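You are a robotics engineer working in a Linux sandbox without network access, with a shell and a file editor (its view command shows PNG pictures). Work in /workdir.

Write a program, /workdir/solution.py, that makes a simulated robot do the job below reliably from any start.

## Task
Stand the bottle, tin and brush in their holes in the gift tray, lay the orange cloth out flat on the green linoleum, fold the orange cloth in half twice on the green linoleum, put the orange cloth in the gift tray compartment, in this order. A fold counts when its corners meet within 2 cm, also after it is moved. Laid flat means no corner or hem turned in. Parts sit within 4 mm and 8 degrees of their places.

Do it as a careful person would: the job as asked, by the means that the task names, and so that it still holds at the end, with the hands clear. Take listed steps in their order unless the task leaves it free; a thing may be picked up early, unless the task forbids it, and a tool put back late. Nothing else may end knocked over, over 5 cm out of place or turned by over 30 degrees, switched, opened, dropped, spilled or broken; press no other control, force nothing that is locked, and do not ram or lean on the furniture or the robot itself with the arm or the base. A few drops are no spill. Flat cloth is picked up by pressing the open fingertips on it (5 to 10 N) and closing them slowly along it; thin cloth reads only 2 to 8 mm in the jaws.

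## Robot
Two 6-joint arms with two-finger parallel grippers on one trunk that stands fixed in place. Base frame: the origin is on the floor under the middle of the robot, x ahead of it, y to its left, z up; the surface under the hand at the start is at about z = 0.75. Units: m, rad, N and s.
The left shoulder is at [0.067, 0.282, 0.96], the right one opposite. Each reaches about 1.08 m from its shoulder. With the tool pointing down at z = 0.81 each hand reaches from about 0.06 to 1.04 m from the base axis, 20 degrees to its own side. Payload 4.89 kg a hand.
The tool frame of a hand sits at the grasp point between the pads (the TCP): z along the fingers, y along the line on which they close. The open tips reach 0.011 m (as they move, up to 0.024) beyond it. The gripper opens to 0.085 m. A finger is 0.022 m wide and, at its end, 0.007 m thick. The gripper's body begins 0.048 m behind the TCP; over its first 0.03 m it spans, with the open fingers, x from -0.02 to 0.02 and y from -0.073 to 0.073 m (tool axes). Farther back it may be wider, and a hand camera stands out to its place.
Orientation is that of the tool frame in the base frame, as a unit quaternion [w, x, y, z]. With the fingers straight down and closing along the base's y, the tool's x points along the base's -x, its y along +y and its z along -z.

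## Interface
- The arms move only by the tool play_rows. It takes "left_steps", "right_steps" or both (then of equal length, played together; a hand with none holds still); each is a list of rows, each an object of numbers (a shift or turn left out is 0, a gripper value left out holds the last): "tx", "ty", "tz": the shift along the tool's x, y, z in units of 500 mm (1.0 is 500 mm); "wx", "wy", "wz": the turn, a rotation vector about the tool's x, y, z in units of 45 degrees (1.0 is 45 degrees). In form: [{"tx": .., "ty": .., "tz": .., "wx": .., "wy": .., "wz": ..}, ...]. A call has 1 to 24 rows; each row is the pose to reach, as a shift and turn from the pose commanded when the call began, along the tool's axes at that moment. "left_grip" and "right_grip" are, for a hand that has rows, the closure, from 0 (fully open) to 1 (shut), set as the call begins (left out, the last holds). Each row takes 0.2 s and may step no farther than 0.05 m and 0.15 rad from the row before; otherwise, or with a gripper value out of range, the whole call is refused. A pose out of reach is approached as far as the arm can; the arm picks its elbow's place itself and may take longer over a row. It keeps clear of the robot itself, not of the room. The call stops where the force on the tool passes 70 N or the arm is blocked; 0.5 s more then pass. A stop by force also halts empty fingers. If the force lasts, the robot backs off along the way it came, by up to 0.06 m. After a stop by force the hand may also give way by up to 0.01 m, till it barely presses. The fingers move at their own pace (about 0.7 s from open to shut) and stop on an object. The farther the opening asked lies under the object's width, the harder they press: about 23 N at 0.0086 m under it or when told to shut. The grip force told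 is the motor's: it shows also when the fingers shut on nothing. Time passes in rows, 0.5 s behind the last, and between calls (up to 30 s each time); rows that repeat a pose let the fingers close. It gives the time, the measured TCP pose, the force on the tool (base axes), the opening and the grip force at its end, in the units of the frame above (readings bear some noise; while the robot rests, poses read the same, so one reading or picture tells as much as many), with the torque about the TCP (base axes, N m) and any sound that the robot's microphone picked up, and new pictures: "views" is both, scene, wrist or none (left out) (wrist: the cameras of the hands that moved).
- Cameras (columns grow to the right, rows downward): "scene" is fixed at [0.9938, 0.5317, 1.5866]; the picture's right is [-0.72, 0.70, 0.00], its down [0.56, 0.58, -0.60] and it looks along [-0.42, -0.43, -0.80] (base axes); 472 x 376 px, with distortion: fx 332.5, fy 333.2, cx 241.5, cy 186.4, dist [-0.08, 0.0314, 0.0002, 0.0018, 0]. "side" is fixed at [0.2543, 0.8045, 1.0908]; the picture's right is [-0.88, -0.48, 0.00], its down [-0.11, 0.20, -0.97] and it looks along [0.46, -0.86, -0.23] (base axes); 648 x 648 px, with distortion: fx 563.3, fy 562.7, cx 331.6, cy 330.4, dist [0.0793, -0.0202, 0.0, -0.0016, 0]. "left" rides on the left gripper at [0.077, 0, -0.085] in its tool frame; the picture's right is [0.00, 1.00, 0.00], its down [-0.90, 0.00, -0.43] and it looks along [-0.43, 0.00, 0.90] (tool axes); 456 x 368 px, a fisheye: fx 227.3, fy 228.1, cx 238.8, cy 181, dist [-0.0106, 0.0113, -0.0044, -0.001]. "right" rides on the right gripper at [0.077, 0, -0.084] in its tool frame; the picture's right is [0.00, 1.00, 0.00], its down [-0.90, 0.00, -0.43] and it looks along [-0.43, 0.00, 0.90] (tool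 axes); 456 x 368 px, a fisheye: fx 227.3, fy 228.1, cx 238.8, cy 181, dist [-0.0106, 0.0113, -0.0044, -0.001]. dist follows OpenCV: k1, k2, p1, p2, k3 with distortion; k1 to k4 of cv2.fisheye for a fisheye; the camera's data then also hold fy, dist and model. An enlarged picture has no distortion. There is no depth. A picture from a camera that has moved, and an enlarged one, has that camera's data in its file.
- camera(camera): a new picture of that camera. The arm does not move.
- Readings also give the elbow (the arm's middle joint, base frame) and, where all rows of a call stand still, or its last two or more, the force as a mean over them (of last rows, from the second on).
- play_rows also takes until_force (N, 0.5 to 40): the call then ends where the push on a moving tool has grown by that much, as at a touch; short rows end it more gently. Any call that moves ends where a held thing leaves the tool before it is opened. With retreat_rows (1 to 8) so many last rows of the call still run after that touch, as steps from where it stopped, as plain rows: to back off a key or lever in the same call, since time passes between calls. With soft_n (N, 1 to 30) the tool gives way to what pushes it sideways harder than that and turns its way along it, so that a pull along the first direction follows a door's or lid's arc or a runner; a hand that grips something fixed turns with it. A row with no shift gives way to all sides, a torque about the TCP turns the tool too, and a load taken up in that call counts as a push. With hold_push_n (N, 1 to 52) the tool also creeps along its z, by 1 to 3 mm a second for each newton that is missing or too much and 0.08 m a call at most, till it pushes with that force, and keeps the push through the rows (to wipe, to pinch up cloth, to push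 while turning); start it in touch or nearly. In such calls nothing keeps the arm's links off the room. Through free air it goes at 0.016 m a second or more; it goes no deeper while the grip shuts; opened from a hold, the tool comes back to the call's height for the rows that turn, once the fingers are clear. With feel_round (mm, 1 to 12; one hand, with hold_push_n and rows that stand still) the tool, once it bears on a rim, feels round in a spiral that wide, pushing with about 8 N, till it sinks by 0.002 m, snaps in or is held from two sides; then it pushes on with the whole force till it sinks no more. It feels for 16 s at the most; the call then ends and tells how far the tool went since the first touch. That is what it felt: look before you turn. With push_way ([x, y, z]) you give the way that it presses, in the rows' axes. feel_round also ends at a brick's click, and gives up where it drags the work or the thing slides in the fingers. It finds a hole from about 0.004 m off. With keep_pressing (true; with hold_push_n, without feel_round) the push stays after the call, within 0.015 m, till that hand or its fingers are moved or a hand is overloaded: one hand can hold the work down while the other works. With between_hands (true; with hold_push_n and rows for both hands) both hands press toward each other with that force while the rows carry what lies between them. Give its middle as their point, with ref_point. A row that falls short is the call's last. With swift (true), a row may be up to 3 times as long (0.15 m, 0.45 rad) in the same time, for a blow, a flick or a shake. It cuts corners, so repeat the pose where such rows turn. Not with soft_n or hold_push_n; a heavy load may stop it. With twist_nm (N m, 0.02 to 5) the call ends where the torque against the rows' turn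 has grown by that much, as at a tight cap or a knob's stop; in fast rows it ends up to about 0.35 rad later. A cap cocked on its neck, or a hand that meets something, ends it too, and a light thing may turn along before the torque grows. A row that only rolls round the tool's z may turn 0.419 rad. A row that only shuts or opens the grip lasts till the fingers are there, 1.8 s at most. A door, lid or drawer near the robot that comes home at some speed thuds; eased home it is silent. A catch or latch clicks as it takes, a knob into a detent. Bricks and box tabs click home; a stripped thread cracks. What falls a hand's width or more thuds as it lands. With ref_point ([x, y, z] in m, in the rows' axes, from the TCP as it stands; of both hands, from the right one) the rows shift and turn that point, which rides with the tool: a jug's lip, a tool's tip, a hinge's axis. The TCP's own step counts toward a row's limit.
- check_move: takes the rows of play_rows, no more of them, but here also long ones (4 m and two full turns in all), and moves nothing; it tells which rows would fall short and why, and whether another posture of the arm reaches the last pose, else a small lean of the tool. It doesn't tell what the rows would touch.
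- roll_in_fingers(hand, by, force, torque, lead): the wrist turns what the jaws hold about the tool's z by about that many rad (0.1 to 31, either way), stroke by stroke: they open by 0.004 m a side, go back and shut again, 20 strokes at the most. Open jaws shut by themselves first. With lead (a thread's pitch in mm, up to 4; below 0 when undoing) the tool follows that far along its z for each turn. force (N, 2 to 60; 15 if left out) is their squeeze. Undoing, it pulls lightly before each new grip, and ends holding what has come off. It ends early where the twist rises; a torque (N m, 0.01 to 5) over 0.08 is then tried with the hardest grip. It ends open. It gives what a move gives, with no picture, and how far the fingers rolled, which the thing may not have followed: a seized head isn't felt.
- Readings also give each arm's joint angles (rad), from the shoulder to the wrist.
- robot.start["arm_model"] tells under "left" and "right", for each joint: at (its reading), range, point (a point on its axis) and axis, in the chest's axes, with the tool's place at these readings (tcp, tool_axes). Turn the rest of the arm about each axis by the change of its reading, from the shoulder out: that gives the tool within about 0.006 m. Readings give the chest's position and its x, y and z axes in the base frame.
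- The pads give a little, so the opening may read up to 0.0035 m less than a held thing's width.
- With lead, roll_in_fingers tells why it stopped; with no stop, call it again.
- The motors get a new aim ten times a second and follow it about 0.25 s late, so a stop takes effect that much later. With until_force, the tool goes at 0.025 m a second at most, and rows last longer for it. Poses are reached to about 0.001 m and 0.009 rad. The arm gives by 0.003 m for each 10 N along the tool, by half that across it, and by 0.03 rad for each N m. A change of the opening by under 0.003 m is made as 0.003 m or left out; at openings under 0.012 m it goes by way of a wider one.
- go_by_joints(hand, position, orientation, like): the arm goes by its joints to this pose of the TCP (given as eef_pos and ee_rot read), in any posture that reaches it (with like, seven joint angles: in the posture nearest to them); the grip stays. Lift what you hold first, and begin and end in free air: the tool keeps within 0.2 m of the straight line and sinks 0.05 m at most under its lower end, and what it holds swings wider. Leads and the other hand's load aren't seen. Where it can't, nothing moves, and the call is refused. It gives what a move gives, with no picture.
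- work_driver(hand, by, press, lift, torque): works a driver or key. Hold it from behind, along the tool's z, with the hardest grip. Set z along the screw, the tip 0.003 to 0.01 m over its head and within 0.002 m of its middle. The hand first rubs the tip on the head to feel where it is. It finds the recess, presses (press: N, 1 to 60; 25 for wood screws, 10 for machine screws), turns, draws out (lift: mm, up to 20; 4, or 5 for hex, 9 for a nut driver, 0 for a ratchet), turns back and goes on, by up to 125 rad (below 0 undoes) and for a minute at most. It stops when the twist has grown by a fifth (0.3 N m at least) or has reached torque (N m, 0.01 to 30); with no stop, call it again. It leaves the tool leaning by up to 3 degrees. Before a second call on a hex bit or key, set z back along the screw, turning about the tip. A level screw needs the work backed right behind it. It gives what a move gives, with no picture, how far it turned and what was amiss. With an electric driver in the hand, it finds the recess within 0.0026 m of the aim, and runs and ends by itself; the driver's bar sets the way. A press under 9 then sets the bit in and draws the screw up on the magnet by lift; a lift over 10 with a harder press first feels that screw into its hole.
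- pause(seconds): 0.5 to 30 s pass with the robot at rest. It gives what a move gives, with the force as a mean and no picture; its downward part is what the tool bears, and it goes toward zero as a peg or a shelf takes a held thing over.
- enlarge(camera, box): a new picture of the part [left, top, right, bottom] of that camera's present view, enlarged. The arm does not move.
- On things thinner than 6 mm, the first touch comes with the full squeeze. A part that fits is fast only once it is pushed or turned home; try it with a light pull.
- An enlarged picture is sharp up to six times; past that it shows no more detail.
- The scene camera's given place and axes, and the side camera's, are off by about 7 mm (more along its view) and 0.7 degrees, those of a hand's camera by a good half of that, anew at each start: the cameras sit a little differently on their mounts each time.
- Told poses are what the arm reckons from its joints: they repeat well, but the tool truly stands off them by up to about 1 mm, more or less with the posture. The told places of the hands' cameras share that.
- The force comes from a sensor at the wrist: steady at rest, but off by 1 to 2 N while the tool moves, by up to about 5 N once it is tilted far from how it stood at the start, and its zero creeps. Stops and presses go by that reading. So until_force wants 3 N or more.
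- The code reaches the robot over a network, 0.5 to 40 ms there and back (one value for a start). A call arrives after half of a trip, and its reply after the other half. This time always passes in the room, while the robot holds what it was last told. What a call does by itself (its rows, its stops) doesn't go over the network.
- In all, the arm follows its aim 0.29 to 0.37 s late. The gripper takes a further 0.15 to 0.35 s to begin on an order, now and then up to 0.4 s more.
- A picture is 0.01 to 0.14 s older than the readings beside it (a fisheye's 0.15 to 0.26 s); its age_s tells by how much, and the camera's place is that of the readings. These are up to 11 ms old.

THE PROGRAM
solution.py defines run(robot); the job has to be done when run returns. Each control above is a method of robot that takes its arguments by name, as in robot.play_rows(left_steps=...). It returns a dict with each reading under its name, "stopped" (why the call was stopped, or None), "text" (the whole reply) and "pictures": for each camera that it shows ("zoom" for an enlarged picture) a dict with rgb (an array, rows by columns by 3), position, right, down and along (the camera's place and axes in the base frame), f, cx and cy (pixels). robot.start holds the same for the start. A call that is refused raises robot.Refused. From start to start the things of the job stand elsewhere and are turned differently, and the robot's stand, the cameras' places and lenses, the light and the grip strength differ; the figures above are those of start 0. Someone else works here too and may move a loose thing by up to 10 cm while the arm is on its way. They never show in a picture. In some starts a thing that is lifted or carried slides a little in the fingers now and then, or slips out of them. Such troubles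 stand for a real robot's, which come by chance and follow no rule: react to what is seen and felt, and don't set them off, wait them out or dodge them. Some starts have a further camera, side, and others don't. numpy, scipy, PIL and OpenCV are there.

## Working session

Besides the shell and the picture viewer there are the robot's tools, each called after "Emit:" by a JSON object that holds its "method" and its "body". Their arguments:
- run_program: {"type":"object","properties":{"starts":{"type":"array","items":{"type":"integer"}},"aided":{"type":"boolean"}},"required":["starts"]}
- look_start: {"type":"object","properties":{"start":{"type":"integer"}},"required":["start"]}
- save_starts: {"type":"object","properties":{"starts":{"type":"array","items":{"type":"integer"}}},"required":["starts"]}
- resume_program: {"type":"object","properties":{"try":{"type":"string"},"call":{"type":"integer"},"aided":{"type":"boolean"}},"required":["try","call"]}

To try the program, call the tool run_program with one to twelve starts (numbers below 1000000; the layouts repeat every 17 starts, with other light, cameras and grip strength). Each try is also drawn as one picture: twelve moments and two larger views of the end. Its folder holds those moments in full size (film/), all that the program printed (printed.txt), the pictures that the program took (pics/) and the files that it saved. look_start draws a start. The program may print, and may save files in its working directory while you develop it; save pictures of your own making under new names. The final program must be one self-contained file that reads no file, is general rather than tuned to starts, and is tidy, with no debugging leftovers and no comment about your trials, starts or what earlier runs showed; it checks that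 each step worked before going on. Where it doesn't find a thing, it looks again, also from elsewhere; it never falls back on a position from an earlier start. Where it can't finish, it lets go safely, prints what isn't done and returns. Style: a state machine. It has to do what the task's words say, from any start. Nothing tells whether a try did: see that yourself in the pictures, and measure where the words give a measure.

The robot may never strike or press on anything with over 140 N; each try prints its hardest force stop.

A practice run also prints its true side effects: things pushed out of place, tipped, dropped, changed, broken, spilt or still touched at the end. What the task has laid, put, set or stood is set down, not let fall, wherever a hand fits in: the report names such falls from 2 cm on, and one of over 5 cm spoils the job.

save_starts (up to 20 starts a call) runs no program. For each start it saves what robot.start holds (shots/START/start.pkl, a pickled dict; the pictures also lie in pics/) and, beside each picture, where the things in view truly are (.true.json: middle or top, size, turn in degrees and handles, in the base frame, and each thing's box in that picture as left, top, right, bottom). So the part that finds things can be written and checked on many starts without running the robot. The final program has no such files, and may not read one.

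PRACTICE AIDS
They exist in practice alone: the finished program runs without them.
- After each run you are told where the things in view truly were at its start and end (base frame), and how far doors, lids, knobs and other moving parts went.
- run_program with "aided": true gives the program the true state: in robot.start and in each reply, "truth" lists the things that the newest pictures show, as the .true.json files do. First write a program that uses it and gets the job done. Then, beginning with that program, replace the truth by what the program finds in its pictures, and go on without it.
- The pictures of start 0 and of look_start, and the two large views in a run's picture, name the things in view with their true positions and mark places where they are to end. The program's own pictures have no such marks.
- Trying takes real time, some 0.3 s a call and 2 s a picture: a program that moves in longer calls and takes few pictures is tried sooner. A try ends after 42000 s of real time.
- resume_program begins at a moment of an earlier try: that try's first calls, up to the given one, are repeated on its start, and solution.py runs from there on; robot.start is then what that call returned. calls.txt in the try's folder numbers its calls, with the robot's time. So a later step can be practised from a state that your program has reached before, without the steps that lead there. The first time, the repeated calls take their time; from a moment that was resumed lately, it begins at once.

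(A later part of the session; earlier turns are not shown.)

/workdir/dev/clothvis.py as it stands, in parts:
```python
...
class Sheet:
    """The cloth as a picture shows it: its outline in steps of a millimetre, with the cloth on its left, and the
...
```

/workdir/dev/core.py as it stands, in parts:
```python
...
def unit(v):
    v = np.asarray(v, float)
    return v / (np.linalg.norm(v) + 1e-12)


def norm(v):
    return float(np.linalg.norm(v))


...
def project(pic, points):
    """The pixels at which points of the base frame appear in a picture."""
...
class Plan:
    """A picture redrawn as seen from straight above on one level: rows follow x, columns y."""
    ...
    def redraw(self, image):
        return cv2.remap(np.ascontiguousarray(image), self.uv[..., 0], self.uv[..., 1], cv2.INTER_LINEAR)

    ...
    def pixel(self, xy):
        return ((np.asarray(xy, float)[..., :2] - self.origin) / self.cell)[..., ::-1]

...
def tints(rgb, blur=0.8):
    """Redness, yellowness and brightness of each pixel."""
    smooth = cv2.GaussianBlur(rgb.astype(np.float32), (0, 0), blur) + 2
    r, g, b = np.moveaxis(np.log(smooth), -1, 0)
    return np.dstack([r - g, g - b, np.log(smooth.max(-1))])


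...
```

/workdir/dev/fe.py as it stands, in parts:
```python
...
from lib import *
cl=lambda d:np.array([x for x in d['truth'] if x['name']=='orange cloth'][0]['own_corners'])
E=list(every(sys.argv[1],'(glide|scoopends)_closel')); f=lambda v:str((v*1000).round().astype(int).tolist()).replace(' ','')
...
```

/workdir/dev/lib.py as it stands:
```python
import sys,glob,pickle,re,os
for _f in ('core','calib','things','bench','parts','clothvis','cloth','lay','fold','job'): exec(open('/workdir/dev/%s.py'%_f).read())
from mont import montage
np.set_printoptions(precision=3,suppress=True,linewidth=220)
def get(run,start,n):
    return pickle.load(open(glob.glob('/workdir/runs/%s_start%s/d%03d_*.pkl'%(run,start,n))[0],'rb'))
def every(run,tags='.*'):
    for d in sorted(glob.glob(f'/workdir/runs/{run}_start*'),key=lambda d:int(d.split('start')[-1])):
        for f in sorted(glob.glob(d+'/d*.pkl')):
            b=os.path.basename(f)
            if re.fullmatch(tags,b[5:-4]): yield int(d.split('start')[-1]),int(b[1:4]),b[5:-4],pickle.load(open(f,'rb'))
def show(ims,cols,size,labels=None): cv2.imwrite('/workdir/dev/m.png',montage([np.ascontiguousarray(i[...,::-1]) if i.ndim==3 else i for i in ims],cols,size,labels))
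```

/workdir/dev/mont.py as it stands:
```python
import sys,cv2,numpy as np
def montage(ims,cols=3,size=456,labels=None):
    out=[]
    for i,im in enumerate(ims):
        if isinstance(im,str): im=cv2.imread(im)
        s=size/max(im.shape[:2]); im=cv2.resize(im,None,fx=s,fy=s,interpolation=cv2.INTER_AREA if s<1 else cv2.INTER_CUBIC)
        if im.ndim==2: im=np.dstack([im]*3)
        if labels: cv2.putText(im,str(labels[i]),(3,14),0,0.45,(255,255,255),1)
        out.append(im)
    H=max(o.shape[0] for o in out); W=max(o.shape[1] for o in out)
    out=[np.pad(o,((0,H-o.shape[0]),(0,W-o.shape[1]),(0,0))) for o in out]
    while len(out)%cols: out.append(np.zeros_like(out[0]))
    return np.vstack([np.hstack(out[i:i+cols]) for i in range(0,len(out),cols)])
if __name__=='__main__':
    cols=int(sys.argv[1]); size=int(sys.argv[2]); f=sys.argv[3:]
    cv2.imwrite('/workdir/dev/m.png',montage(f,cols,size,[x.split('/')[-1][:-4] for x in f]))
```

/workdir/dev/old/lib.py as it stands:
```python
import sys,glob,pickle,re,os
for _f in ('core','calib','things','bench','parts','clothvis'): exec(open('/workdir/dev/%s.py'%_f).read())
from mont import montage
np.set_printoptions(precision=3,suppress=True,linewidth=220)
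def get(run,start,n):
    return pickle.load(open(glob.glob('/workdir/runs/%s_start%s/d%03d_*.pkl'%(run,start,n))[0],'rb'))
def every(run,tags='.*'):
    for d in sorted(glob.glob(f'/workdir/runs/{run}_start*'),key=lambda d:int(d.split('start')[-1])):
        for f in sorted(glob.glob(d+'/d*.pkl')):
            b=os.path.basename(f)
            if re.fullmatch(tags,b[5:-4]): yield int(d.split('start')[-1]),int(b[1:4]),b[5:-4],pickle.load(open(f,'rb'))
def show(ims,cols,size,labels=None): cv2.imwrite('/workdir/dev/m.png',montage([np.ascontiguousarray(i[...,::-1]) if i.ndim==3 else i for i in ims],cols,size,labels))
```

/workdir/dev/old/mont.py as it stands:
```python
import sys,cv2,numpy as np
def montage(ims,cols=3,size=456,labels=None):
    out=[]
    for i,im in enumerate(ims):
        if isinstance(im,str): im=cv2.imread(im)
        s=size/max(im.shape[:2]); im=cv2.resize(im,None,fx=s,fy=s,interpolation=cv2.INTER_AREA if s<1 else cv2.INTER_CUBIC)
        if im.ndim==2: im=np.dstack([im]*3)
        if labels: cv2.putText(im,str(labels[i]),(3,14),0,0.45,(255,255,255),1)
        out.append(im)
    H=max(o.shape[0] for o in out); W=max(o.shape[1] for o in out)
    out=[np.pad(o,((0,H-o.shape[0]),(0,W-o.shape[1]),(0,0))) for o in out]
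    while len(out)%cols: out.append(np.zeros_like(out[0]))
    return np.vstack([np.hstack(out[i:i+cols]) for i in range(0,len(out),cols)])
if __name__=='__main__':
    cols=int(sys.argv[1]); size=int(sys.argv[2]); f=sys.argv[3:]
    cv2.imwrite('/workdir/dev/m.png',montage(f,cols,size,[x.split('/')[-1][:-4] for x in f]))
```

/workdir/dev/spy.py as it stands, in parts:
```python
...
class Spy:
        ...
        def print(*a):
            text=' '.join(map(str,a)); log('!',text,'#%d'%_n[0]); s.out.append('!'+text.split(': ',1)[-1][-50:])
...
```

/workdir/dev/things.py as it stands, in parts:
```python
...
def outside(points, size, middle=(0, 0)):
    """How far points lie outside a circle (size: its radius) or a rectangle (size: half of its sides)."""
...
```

View /workdir/dev/m.png

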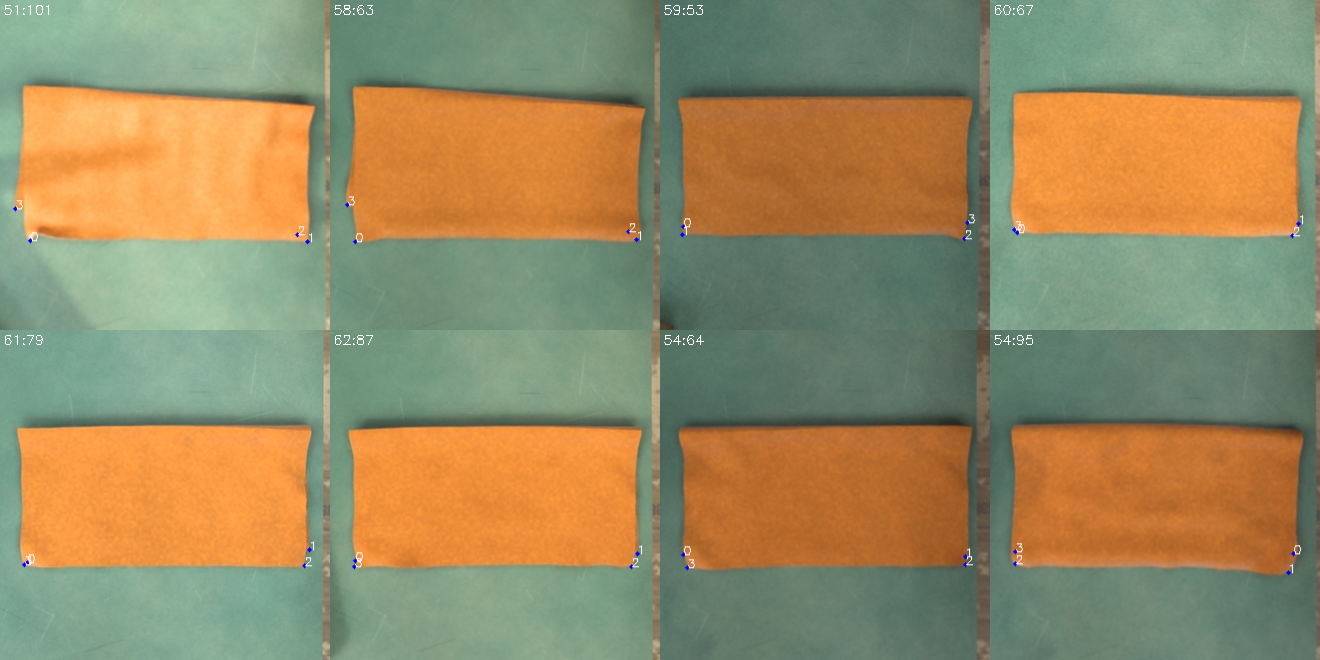

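```bash
cd /workdir/dev; export PYTHONPATH=$PYTHONPATH:/workdir/dev:/workdir; cat > sv.py <<'E'
"""sv.py RUN size cols s:n ...: the program's own view of the cloth: outline, quad, true corners"""
from lib import *
ims=[];L=[]
for x in sys.argv[4:]:
    s,n=map(int,x.split(':')); d=get(sys.argv[1],s,n); a=d['args']; size=int(sys.argv[2])
    sh=Sheet(d['pic'],a[1],a[2],d['lino'],*a[3:]); P=Plan(d['pic'],a[1],a[2],sh.plan.z,2*a[2]/size); im=P.rgb.copy()
    for p in sh.line[::3]: im[tuple(np.clip(P.pixel(p).round().astype(int)[::-1],0,size-1))]=255
    for p in sh.quad: cv2.circle(im,tuple(P.pixel(p).round().astype(int)),3,(255,0,255),1)
    for t in d['truth']:
        if t['name']=='orange cloth':
            for i,k in enumerate(t['own_corners']):
                u=tuple(P.pixel(k).round().astype(int)); cv2.circle(im,u,2,(0,0,255),-1); cv2.putText(im,str(i),u,0,.4,(255,255,255))
    ims.append(im);L.append(x)
show(ims,int(sys.argv[3]),int(sys.argv[2]),L)
E
python3 sv.py 026 300 5 56:60 56:63 56:64 56:65 56:80 56:83 57:49 57:50 59:46 59:47 60:55 60:58 60:61 55:57 54:88 51:93 52:49 53:76 58:55 57:71
```

```text
Traceback (most recent call last):
  File "/workdir/dev/sv.py", line 5, in <module>
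    s,n=map(int,x.split(':')); d=get(sys.argv[1],s,n); a=d['args']; size=int(sys.argv[2])
                                                         ~^^^^^^^^
KeyError: 'args'
```

View /workdir/dev/m.png

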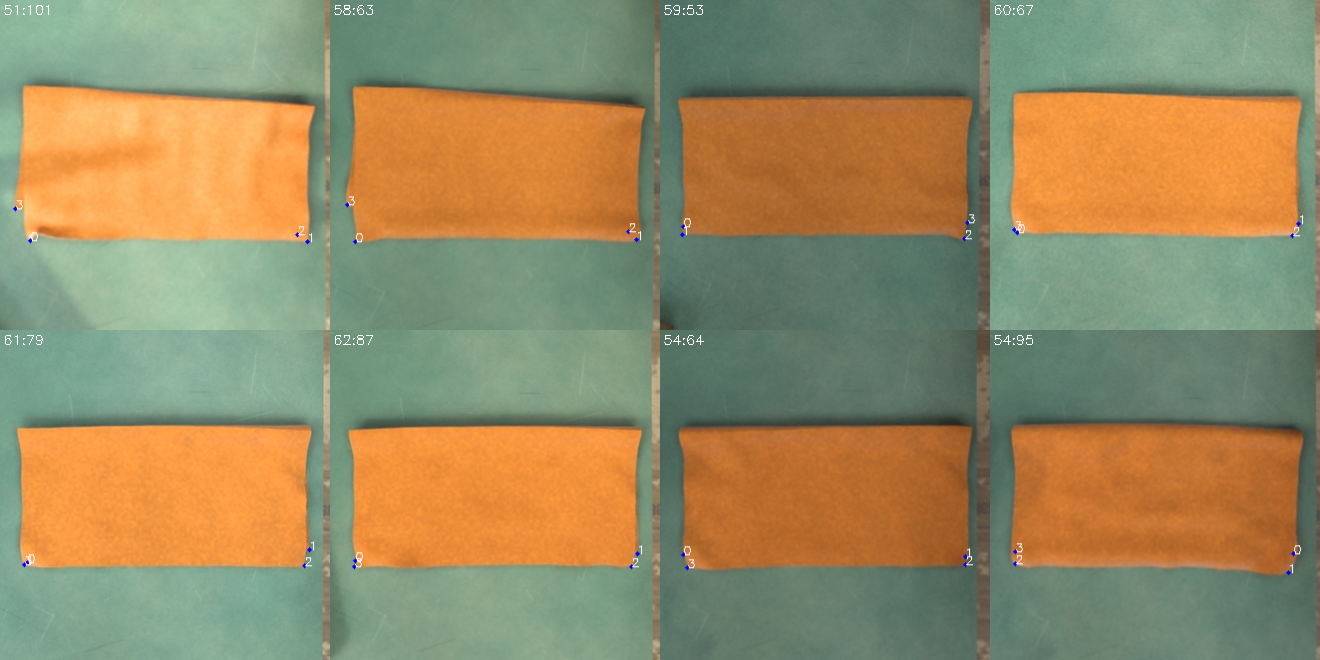

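```bash
cd /workdir/dev; export PYTHONPATH=$PYTHONPATH:/workdir/dev:/workdir; python3 sv.py 026 300 5 56:61 56:63 56:64 56:65 56:80 56:83 57:49 57:50 59:46 59:47 60:55 60:58 60:61 55:57 54:88 51:93 52:49 53:76 58:55 57:71 && echo ok
```

```text
Traceback (most recent call last):
  File "/workdir/dev/sv.py", line 5, in <module>
    s,n=map(int,x.split(':')); d=get(sys.argv[1],s,n); a=d['args']; size=int(sys.argv[2])
                                                         ~^^^^^^^^
KeyError: 'args'
```

View /workdir/dev/m.png

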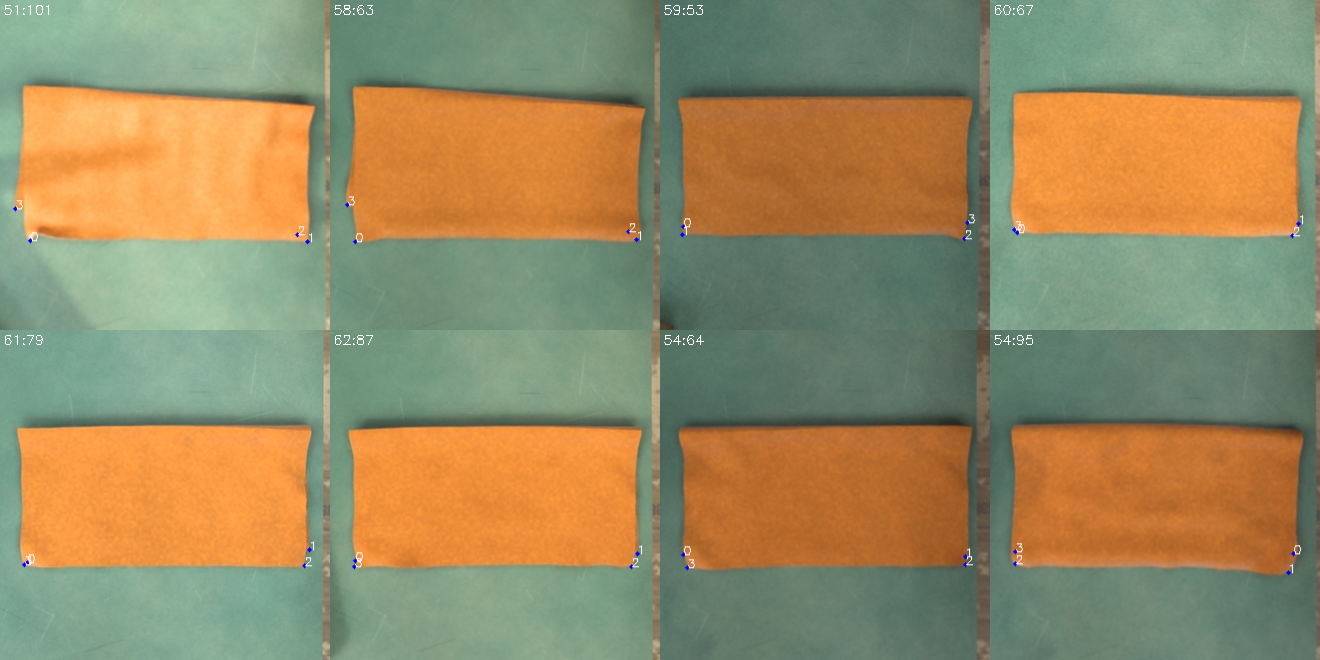

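```bash
cd /workdir/dev; export PYTHONPATH=$PYTHONPATH:/workdir/dev:/workdir; sed -i "s/d=get(sys.argv\[1\],s,n); a=d\['args'\]; size/d=get(sys.argv[1],s,n); d=d if 'args' in d else get(sys.argv[1],s,n+1); a=d['args']; size/" sv.py; python3 sv.py 026 300 5 56:61 56:63 56:64 56:65 56:80 56:83 57:49 57:50 59:46 59:47 60:55 60:58 60:61 55:57 54:88 51:93 52:49 53:76 58:55 57:71 && echo ok
```

```text
ok
```

View /workdir/dev/m.png

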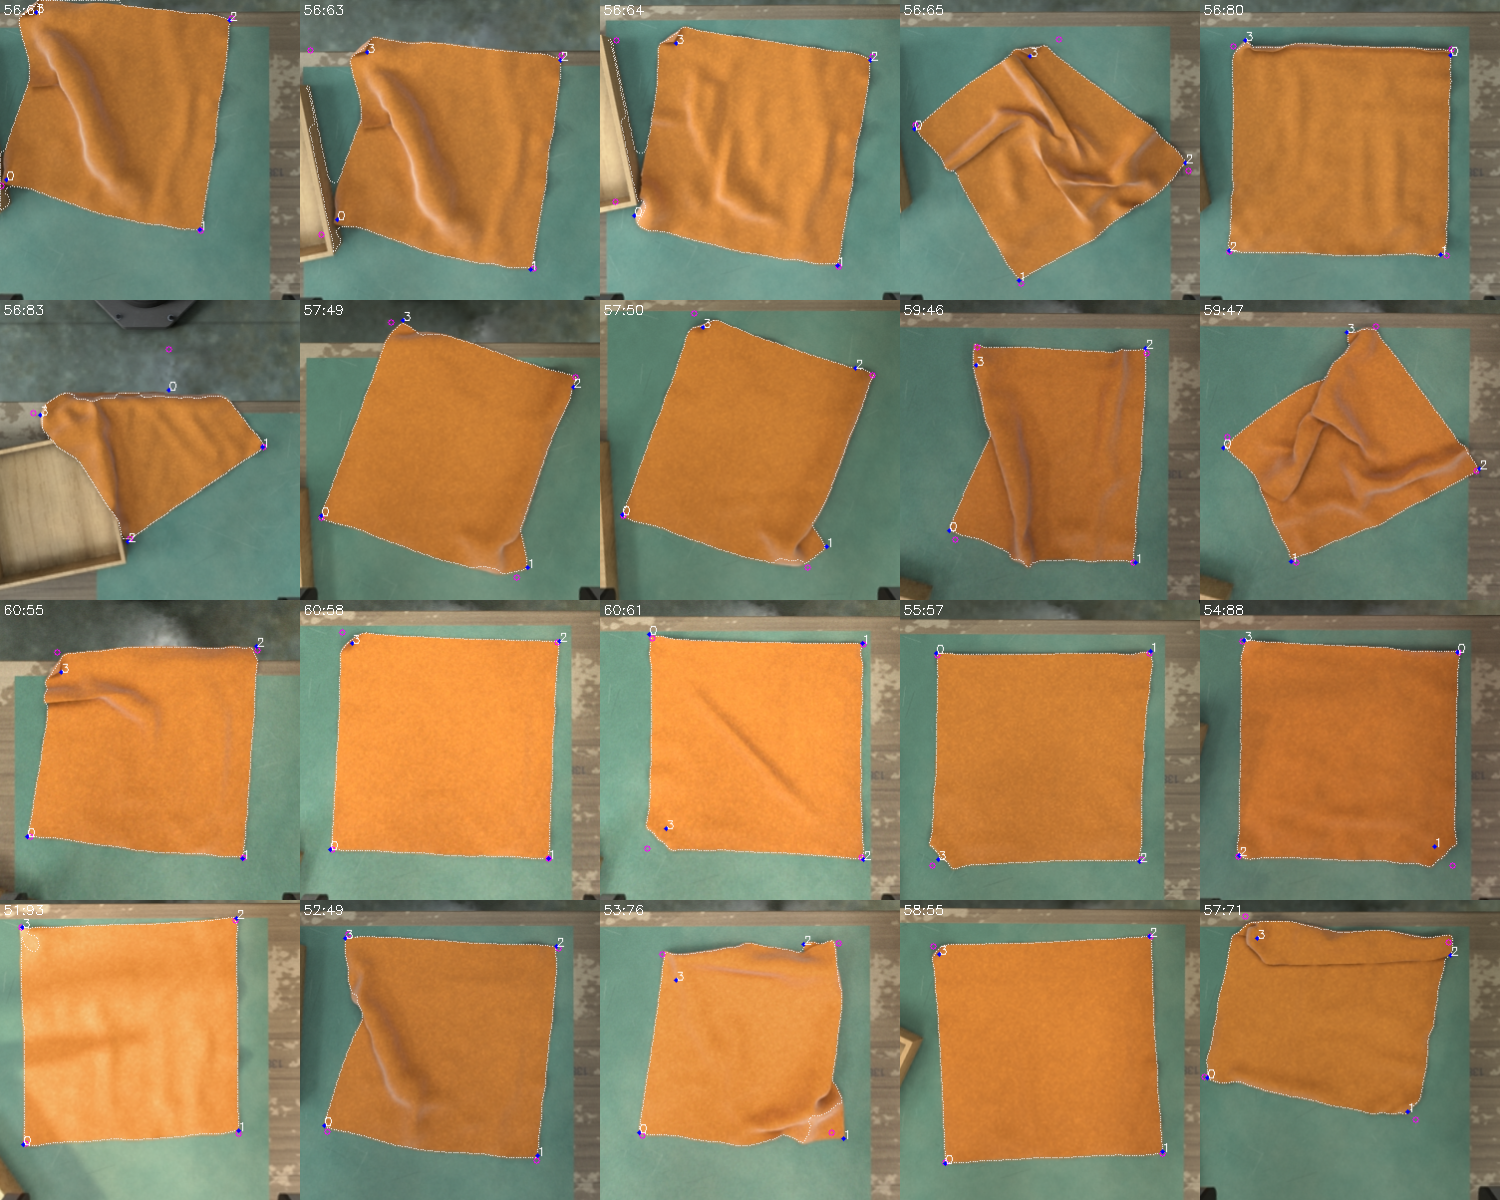

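```bash
cd /workdir/runs; f(){ grep -A$3 -E "^> $2" 026_start$1/log.txt | sed -E "s/'(left|right)_grip': /g/g; s/'hold_push_n': /P/; s/'swift': True/sw/; s/\[ +/[/g; s/ +/ /g" | cut -c1-170; }; f 56 '_smooth #80' 12; f 51 '_lay_by_hem .*#93' 6; f 58 '_lay_by_hem .*#55' 6;  f 53 '_lay_by_hem .*#76' 6; f 58 '_lay_by_hem .*#56' 7
```

```text
> _smooth #80 c287 t399
 c288 402.0 6 {g1.0, g1.0, sw} l [0.616 0.245 0.81 ] F[0.6 -0.5 -0.5] w0.0 r [0.797 0.044 0.807] F[0. 0.4 -0.1] w0.0 
 c289 404.3 8 {} l [0.589 0.276 0.754] F[0.4 -0.9 -0.3] w0.0 r [0.827 0.015 0.754] F[-0.6 0.6 -0.1] w0.0 
 c290 405.6 3 {P5} l [0.589 0.276 0.751] F[-1.4 0. 7.9] w0.0 r [0.827 0.015 0.751] F[-1.8 -0.5 6.5] w0.0 
 c291 407.2 5 {P5} l [0.583 0.282 0.751] F[2. -1.8 4.4] w0.0 r [0.832 0.01 0.751] F[-1.6 2.4 5.5] w0.0 
 c292 408.3 2 {} l [0.582 0.282 0.808] F[0.1 -0.4 -1. ] w0.0 r [0.833 0.009 0.808] F[-0.4 0.2 -0.6] w0.0 
 c293 410.4 6 {g1.0, g1.0, sw} l [0.803 0.24 0.809] F[0.1 -0.4 -0.4] w0.0 r [0.614 0.049 0.81 ] F[-0.3 0.6 0.1] w0.0 
 c294 412.7 8 {} l [0.831 0.271 0.754] F[0.4 -0.3 -0.6] w0.0 r [0.585 0.02 0.754] F[-0.2 0.9 -0.1] w0.0 
 c295 414.0 3 {P5} l [0.831 0.271 0.75 ] F[-1.3 -0.4 6.3] w0.0 r [0.585 0.02 0.751] F[-1.5 -0.6 6.6] w0.0 
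 c296 415.7 5 {P5} l [0.838 0.276 0.751] F[-1.2 -1.7 4. ] w0.0 r [0.58 0.014 0.751] F[1.4 1.8 5. ] w0.0 
 c297 416.8 2 {} l [0.838 0.277 0.808] F[0.7 0. -0.7] w0.0 r [0.579 0.013 0.809] F[0. 0.6 -0.1] w0.0 
> lay_flat #80 c297 t417
 c298 418.5 4 {g0.0, g0.0, sw} l [0.707 0.146 1.035] F[0.2 -0.1 -0.4] w85.2 r [0.54 -0.18 1.039] F[-0.2 0.4 -0.4] w84.8 
> _lay_by_hem (824,271) (836,0) #93 c213 t254
 c214 257.1 6 {g0.6, g0.6, sw} l [0.816 0.255 0.822] F[-0.6 1.2 -0.6] w33.4 r [0.826 0.011 0.822] F[0.2 0.1 -0.2] w33.4 
 c215 259.4 4 {} l [0.817 0.258 0.754] F[-0.8 1.2 -0.2] w33.4 r [0.828 0.013 0.754] F[0. -0.2 0.4] w33.4 
 c216 260.4 2 {P7} l [0.816 0.259 0.752] F[-1.1 1.4 6.3] w33.4 r [0.828 0.014 0.751] F[0.1 -0.3 5.8] w33.4 
 c217 261.4 2 {g0.8, g0.8, P7} l [0.809 0.258 0.752] F[0.8 1.3 7.6] w17.1 r [0.82 0.013 0.751] F[1.7 0.6 7.6] w17.1 
 c218 263.0 2 {g1.0, g1.0, P7} l [0.799 0.257 0.752] F[0.2 0.8 7.3] w0.0 r [0.811 0.013 0.751] F[-0.7 0.2 5.9] w1.9 
 c219 263.9 1 {} l [0.799 0.257 0.756] F[-0.6 1. -0.6] w0.0 r [0.811 0.013 0.755] F[0.1 0. -0.1] w1.9 
> _lay_by_hem (844,281) (856,6) #55 c152 t197
 c153 200.1 6 {g0.6, g0.6, sw} l [0.837 0.268 0.821] F[-0.1 0.1 -0.5] w34.0 r [0.846 0.018 0.82 ] F[-0.1 -0.5 -0.4] w34.0 
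 c154 202.6 4 {} l [0.837 0.269 0.755] F[0.3 0. 0.1] w34.0 r [0.847 0.018 0.754] F[0.1 -0.7 -0.1] w34.0 
 c155 203.7 2 {P7} l [0.837 0.269 0.751] F[-0.1 0.3 3.9] w34.0 r [0.848 0.018 0.751] F[-0.3 -1.1 4.5] w34.3 
 c156 206.2 2 {g0.8, g0.8, P7} l [0.829 0.268 0.751] F[-1.2 0. 6. ] w17.7 r [0.84 0.018 0.751] F[1.1 0.3 6.1] w16.3 
 c157 208.0 2 {g1.0, g1.0, P7} l [0.821 0.268 0.751] F[1.5 -0.9 5.4] w0.3 r [0.831 0.018 0.75 ] F[1.8 -0.6 6.8] w1.5 
 c158 208.9 1 {} l [0.82 0.268 0.756] F[0. 0.6 -0.2] w0.0 r [0.831 0.018 0.754] F[-0.2 -0.4 -0.8] w1.5 
> _lay_by_hem (822,225) (864,-34) #76 c161 t187
 c162 190.0 6 {g0.6, g0.6, sw} l [0.822 0.211 0.822] F[0.2 -0.4 0.1] w34.4 r [0.856 -0.02 0.82 ] F[-0.5 -0.1 0.3] w34.0 
 c163 191.4 4 {} l [0.823 0.209 0.755] F[0.1 -0.4 0.5] w34.4 r [0.856 -0.021 0.755] F[0. -0.5 0.1] w34.0 
 c164 192.5 2 {P7} l [0.823 0.209 0.752] F[-0.3 0.3 5.6] w34.4 r [0.856 -0.021 0.751] F[-0.9 -0.3 4.5] w34.4 
 c165 194.1 2 {g0.8, g0.8, P7} l [0.815 0.204 0.752] F[-0.8 -0.2 7.1] w14.8 r [0.848 -0.021 0.751] F[1.8 0.1 5.1] w17.2 
 c166 195.8 2 {g1.0, g1.0, P7} l [0.809 0.2 0.752] F[-0.4 0.4 6. ] w2.4 r [0.839 -0.02 0.751] F[-1.8 -0.5 6.7] w0.0 
 c167 196.6 1 {} l [0.808 0.201 0.757] F[-0.2 -0.2 0.2] w2.4 r [0.839 -0.021 0.755] F[-0.2 0.6 -0.7] w0.0 
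> _lay_by_hem (844,280) (849,7) #56 c163 t215
 c164 218.7 6 {g0.53, g0.53, sw} l [0.833 0.267 0.821] F[-0.1 -0.3 0.3] w39.9 r [0.838 0.019 0.819] F[0.1 -0.7 -0.7] w39.9 
 c165 221.2 4 {} l [0.834 0.267 0.754] F[-0.5 -0.2 -0.3] w39.9 r [0.838 0.02 0.755] F[-0.3 -0.4 0.1] w39.9 
 c166 222.3 2 {P7} l [0.834 0.267 0.751] F[-1. -0.2 4.9] w40.5 r [0.838 0.021 0.751] F[0.1 -0.8 3. ] w40.5 
 c167 223.4 2 {g0.69, g0.69, P7} l [0.828 0.267 0.751] F[0.6 0.6 6.5] w26.4 r [0.832 0.02 0.751] F[1.1 -0.4 3.8] w26.4 
 c168 225.3 2 {g0.84, g0.84, P7} l [0.821 0.266 0.751] F[1.2 0.7 6.7] w13.3 r [0.826 0.02 0.751] F[1.1 -0.8 7.7] w12.4 
 c169 227.1 2 {g1.0, g1.0, P7} l [0.816 0.266 0.751] F[1.6 0.4 6.8] w3.2 r [0.82 0.02 0.751] F[2.3 0.2 7.2] w4.1 
 c170 228.7 1 {} l [0.814 0.266 0.754] F[0.3 -0.1 0. ] w2.7 r [0.818 0.02 0.754] F[0.1 -0.4 -0.7] w2.0 
```

```bash
cd /workdir/runs; for s in 51 53; do awk '/^> lay_flat/{exit} /^> take tin/{p=1} p' 026_start$s/log.txt | grep -v '^    c' | head -9 | cut -c1-100; grep -m1 'loc tin' 026_start$s/log.txt; done;  for s in 60 61 62; do echo == $s; awk '/^> make_room/{exit} /^> take/{p=1} p' 026_start$s/log.txt | grep -E '^(!|=|> (take|set_in))' | cut -c1-150 | head -14; done
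```

```text
> take tin #25 c40 t38
   loc tin #26 0.21 (271,257) -16deg
   loc tin #27 0.20 (275,261) -16deg
   loc tin #28 0.20 (277,259) -16deg
   loc tin #29 0.22 (131,103) -16deg
   loc tin #30 0.15 (155,-25) -16deg
! Trouble with standing the parts in their holes: the tin is not to be seen. #30
> let_go #30 c50 t50
> stand_parts #30 c50 t50
   loc tin #15 0.23 (275,257) -16deg
> take tin #24 c38 t38
   loc tin #25 0.14 (313,-255) -16deg
   loc tin #26 0.14 (267,-167) -16deg
   loc tin #27 0.23 (1,-1) -16deg
   loc tin #28 0.12 (471,-363) -16deg
   loc tin #29 0.12 (297,-451) -16deg
! Trouble with standing the parts in their holes: the tin is not to be seen. #29
> let_go #29 c48 t50
> stand_parts #29 c48 t50
   loc tin #15 0.12 (465,259) -16deg
== 60
> take bottle #18 c23 t16
> set_in #20 c29 t27
= True {'foot_top_z': [0.758, 0.847], 'tilt': 0}
> take tin #25 c40 t39
> set_in #27 c46 t49
= True {'foot_top_z': [0.768, 0.798], 'tilt': 0}
> take brush #32 c57 t60
> set_in #34 c63 t68
! Trouble with standing the parts in their holes: a move was stopped: stopped in row 5 (right hand): the held thing left the tool; the commanded pose 
> take brush #35 c67 t72
> set_in #39 c76 t82
= True {'foot_top_z': [0.762, 0.802], 'tilt': 0}
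== 61
> take bottle #20 c32 t28
> set_in #22 c38 t38
= True {'foot_top_z': [0.758, 0.847], 'tilt': 0}
> take tin #27 c49 t48
> set_in #29 c55 t57
= True {'foot_top_z': [0.768, 0.798], 'tilt': 0}
> take brush #34 c66 t68
> set_in #36 c72 t79
! Trouble with standing the parts in their holes: a move was stopped: stopped in row 10 (right hand): the held thing left the tool; the commanded pose
> take brush #37 c76 t84
! Trouble with standing the parts in their holes: the brush does not show clearly. #43
> take brush #44 c88 t92
! Trouble with standing the parts in their holes: the brush is not in the fingers. #46
> take brush #47 c97 t104
== 62
> take bottle #17 c21 t13
> set_in #19 c27 t22
= True {'foot_top_z': [0.758, 0.847], 'tilt': 0}
> take tin #24 c38 t32
> set_in #26 c44 t40
! Trouble with standing the parts in their holes: a move was stopped: stopped in row 7 (right hand): the held thing left the tool; the commanded pose 
> take tin #27 c48 t44
> set_in #31 c57 t53
= True {'foot_top_z': [0.768, 0.798], 'tilt': 0}
> take brush #36 c68 t65
> set_in #38 c74 t72
! Trouble with standing the parts in their holes: a move was stopped: stopped in row 5 (right hand): the held thing left the tool; the commanded pose 
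> take brush #39 c78 t77
! Trouble with standing the parts in their holes: the brush does not show clearly. #46
```

```bash
cd /workdir/dev; export PYTHONPATH=$PYTHONPATH:/workdir/dev:/workdir; python3 - <<'E'
from lib import *
T=lambda d,n:[x for x in d['truth'] if x['name']==n][0]
for n in (80,81): print(T(get('026',56,n),'orange cloth')['own_corners'])
ims=[];L=[]
for s,ns in ((51,(26,27)),(53,(27,25)),(58,(27,))):
  for n in ns:
    d=get('026',s,n); p=d['pic']; c=np.array(T(d,'beeswax tin')['centre']); P=Plan(p,c,0.05,c[2]+0.015,0.0004)
    t=P.redraw(tints(p['rgb'],0.6))-p['lino']; m=outside(P.xy,0.017,c[:2])<0
    print(s,n,np.percentile(t[m],[10,50,90],axis=0).T.round(2).tolist(),np.median(P.rgb[m],0),p['lino']); ims.append(P.rgb); L.append('%d:%d'%(s,n))
for s,ns in ((61,(37,38,39,44,45)),(62,(39,40,41,42,43))):
  for n in ns:
    d=get('026',s,n); t=T(d,'wax brush'); c=np.array(t['centre']); ims.append(Plan(d['pic'],c,0.06,c[2]+0.014,0.0005).rgb); L.append('%d:%d'%(s,n))
  print(t)
show(ims,5,240,L)
for s,n,xy in ((51,93,None),(53,76,None),(56,64,None)):
    d=get('026',s,n); a=d['args']; p=d['pic']; sh=Sheet(p,a[1],a[2],d['lino']); P=sh.plan; t=P.redraw(tints(p['rgb']))-p['lino']
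    c=np.array(T(d,'orange cloth')['own_corners'])[:,:2]; poly=np.zeros(sh.mask.shape,np.uint8); cv2.fillConvexPoly(poly,P.pixel(c.mean(0)+(c-c.mean(0))*.93).astype(np.int32),1)
    big=ndimage.binary_dilation(poly,iterations=22)
    for k,m in (('lost',(poly>0)&~sh.mask),('extra',~big&sh.mask),('cloth',(poly>0)&sh.mask)):
        if m.sum()>20: print(s,k,m.sum(),np.percentile(t[m],[5,50,95],axis=0).T.round(2).tolist(),np.median(P.rgb[m],0))
E
```

```text
[[0.586, 0.286, 0.763], [0.839, 0.273, 0.756], [0.835, 0.004, 0.751], [0.567, 0.025, 0.751]]
[[0.482, 0.047, 0.617], [0.603, 0.198, 0.757], [0.755, -0.018, 0.764], [0.552, -0.159, 0.751]]
51 26 [[0.28, 0.28, 0.28], [0.06, 0.09, 0.11], [0.38, 0.38, 0.38]] [255. 255. 205.] [-0.279  0.129  5.166]
51 27 [[0.27, 0.27, 0.27], [0.22, 0.25, 0.27], [0.25, 0.27, 0.28]] [226. 228. 155.] [-0.279  0.129  5.166]
53 27 [[0.26, 0.26, 0.27], [0.25, 0.27, 0.3], [0.28, 0.28, 0.29]] [254. 254. 169.] [-0.264  0.129  5.263]
53 25 [[0.26, 0.26, 0.27], [0.13, 0.16, 0.19], [0.28, 0.29, 0.29]] [255. 255. 189.] [-0.264  0.129  5.263]
58 27 [[0.44, 0.44, 0.45], [0.53, 0.54, 0.56], [0.46, 0.47, 0.48]] [231. 201.  96.] [-0.303  0.178  4.982]
{'name': 'wax brush', 'centre': [0.681, -0.349, 0.764], 'size': [0.06, 0.028, 0.04], 'yaw': -45.0, 'tilt': 86, 'foot_top_z': [0.748, 0.779]}
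{'name': 'wax brush', 'centre': [0.624, -0.425, 0.764], 'size': [0.06, 0.028, 0.04], 'yaw': 153.0, 'tilt': 86, 'foot_top_z': [0.748, 0.779]}
51 lost 202 [[0.47, 0.49, 0.52], [0.26, 0.29, 0.33], [0.35, 0.35, 0.36]] [246. 192. 123.]
51 cloth 64723 [[0.58, 0.66, 0.73], [0.42, 0.53, 0.65], [0.3, 0.35, 0.36]] [244. 162.  81.]
53 lost 705 [[0.53, 0.64, 0.75], [0.11, 0.27, 0.68], [0.21, 0.24, 0.28]] [220. 148.  96.]
53 extra 3986 [[0.53, 0.7, 0.75], [0.24, 0.57, 0.68], [0.06, 0.27, 0.3]] [228. 146.  72.]
53 cloth 39925 [[0.68, 0.71, 0.77], [0.49, 0.62, 0.71], [0.19, 0.28, 0.31]] [231. 147.  68.]
56 extra 1812 [[0.44, 0.59, 0.77], [0.22, 0.33, 0.67], [-0.6, -0.28, 0.32]] [112.  85.  55.]
56 cloth 54703 [[0.75, 0.77, 0.79], [0.56, 0.68, 0.7], [0.16, 0.32, 0.43]] [208. 135.  63.]
```

View /workdir/dev/m.png

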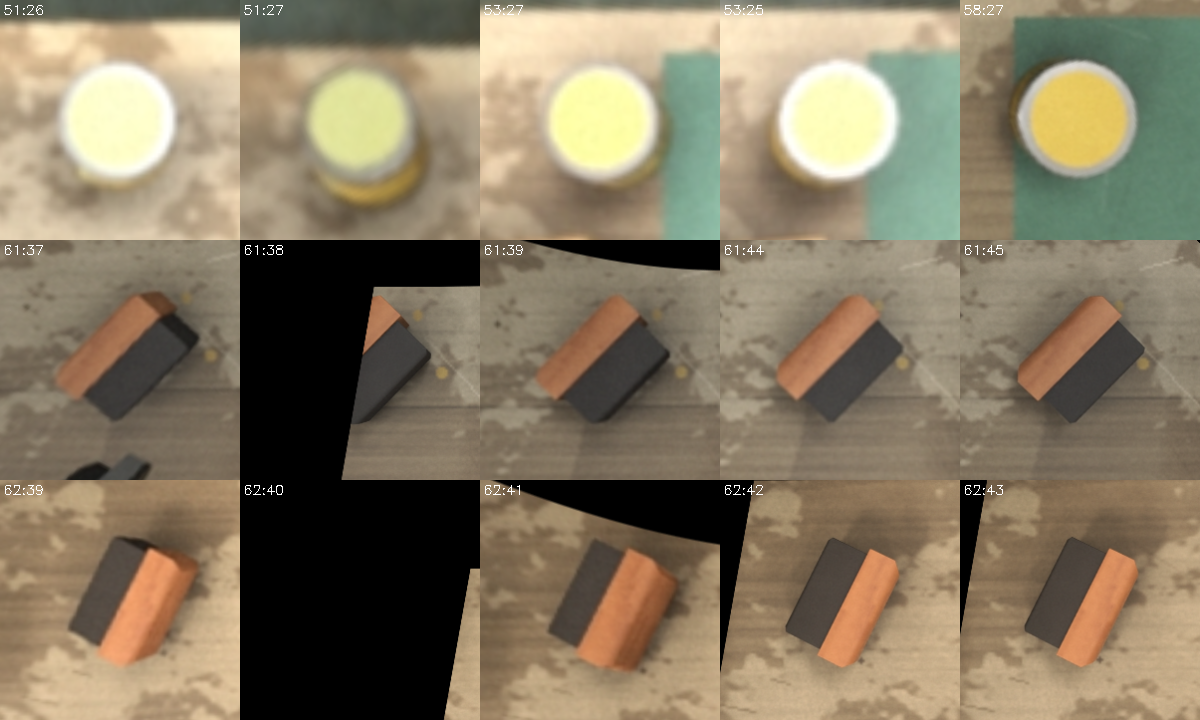

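```bash
cd /workdir/runs; for s in 60 61 62; do grep -B2 -A1 'held thing left' 026_start$s/log.txt | grep '^    c' | sed -E "s/'(left|right)_grip': /g/g; s/\[ +/[/g; s/ +/ /g" | cut -c1-100; done; grep -E '^ *23[1-3]\b' 026_start53/calls.txt | cut -c1-420; tail -22 026_start53/log.txt | grep '^    c' | head -2 | cut -c1-220
cd /workdir/dev; export PYTHONPATH=$PYTHONPATH:/workdir/dev:/workdir; python3 - <<'E'
from lib import *
T=lambda d,n:[x for x in d['truth'] if x['name']==n][0]
for s in (60,61,62):
    last=None
    for s2,n,t,d in every('026','(take|setin)_.*'):
        if s2==s:
            k=[(x['centre'],x.get('tilt')) for x in d['truth'] if x['name'] in('wax brush','beeswax tin')]
            if k!=last: print(s,n,t,k)
            last=k
ims=[];L=[]
for s,n,t,d in every('026','.*'):
    if s in (59,55) and t.endswith('closer'):
        for nm in('oil bottle','beeswax tin'):
            c=np.array(T(d,nm)['centre']); p=d['pic']; u=project(p,c); v=p['position']-c; r=int(0.055*p['f']/norm(v))
            if r<u[0]<p['rgb'].shape[1]-r and r<u[1]<p['rgb'].shape[0]-r and unit(v)[2]<0.87: u=u.astype(int); ims.append(p['rgb'][u[1]-r:u[1]+r,u[0]-r:u[0]+r]); L.append('%d:%d'%(s,n))
show(ims[:12],6,200,L); print(len(ims))
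E
```

```text
 c63 68.1 1 {g0.81} r [0.662 -0.209 0.774] F[0.2 0. 0. ] w27.9 
 c64 69.6 6 {} r [0.712 -0.218 0.817] F[-0.2 0.5 0.2] w16.1 stopped in row 5 (right hand): the held 
 c72 78.7 1 {g0.81} r [0.591 -0.417 0.775] F[0.3 0.5 3.7] w28.1 
 c73 81.5 24 {} r [0.706 -0.283 0.818] F[-0.3 -0.7 0.2] w16.3 stopped in row 10 (right hand): the he
 c104 112.0 2 {'until_force': 6} r [0.671 -0.36 0.776] F[-0.3 -1.1 0.7] w52.1 
 c105 114.4 1 {g0.81} r [0.672 -0.36 0.777] F[0.7 -0.4 0.4] w14.9 stopped in row 1 (right hand): the
 c115 124.7 2 {'until_force': 6} r [0.668 -0.365 0.777] F[0.2 -0.6 0.2] w52.3 
 c116 127.1 1 {g0.81} r [0.669 -0.364 0.777] F[-0.5 -0.9 2.6] w14.9 stopped in row 1 (right hand): t
 c124 135.9 2 {'until_force': 6} r [0.664 -0.368 0.777] F[-0.4 -0.6 0.4] w52.3 
 c125 138.2 1 {g0.81} r [0.665 -0.368 0.776] F[0.6 -0.4 -0.2] w15.6 stopped in row 1 (right hand): t
 c44 39.5 1 {g0.55} r [0.582 -0.224 0.766] F[1.2 0.5 0.8] w49.2 
 c45 41.9 16 {} r [0.683 -0.223 0.808] F[1. -0.5 -0.1] w38.4 stopped in row 7 (right hand): the held
 c74 72.1 1 {g0.81} r [0.648 -0.333 0.775] F[0.7 0.3 0.8] w28.1 
 c75 74.5 18 {} r [0.677 -0.308 0.832] F[0.9 0.3 0.7] w16.1 stopped in row 5 (right hand): the held 
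231 299.1 s play_rows
232 301.1 s play_rows
233 302.1 s play_rows
    c233 302.1 8 {'left_grip': 0.0, 'right_grip': 0.0, 'swift': True} l [0.821 0.174 0.904] F[ 0.9 -0.1  0.9] w84.8 r [ 0.742 -0.08   0.931] F[-1.8  0.1 -1.9] w85.2  
    c234 302.9 8 {'left_grip': 0.0, 'right_grip': 0.0, 'swift': True} l [0.818 0.173 0.907] F[ 1.5 -0.1  1. ] w84.8 r [ 0.722 -0.1    0.944] F[-1.2 -0.5 -1.9] w85.2  
60 19 take_closer [([0.619, -0.485, 0.765], 0), ([0.662, -0.21, 0.77], 0)]
60 28 setin_wider [([0.784, -0.161, 0.803], 0), ([0.662, -0.21, 0.77], 0)]
60 33 take_closer [([0.783, -0.16, 0.783], 0), ([0.662, -0.21, 0.77], 0)]
60 36 take_closer [([0.783, -0.16, 0.783], 0), ([0.67, -0.187, 0.77], 0)]
60 40 setin_wider [([0.783, -0.16, 0.783], 0), ([0.758, -0.229, 0.815], 1)]
61 21 take_closer [([0.588, -0.235, 0.765], 0), ([0.592, -0.416, 0.77], 0)]
61 30 setin_wider [([0.904, -0.19, 0.81], 0), ([0.592, -0.416, 0.77], 0)]
61 35 take_closer [([0.905, -0.189, 0.783], 0), ([0.592, -0.416, 0.77], 0)]
61 38 take_closer [([0.905, -0.189, 0.783], 0), ([0.681, -0.349, 0.764], 86)]
61 52 take_closer [([0.905, -0.189, 0.783], 0), ([0.678, -0.354, 0.764], 86)]
61 56 take_closer [([0.905, -0.189, 0.783], 0), ([0.675, -0.357, 0.764], 86)]
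61 59 take_closer [([0.905, -0.189, 0.783], 0), ([0.672, -0.361, 0.764], 86)]
62 18 take_closer [([0.581, -0.224, 0.765], 0), ([0.648, -0.333, 0.77], 0)]
62 28 take_closer [([0.609, -0.226, 0.765], 0), ([0.648, -0.333, 0.77], 0)]
62 32 setin_wider [([0.83, -0.311, 0.809], 0), ([0.648, -0.333, 0.77], 0)]
62 37 take_closer [([0.832, -0.31, 0.783], 0), ([0.648, -0.333, 0.77], 0)]
62 40 take_closer [([0.832, -0.31, 0.783], 0), ([0.624, -0.425, 0.764], 86)]
4
```

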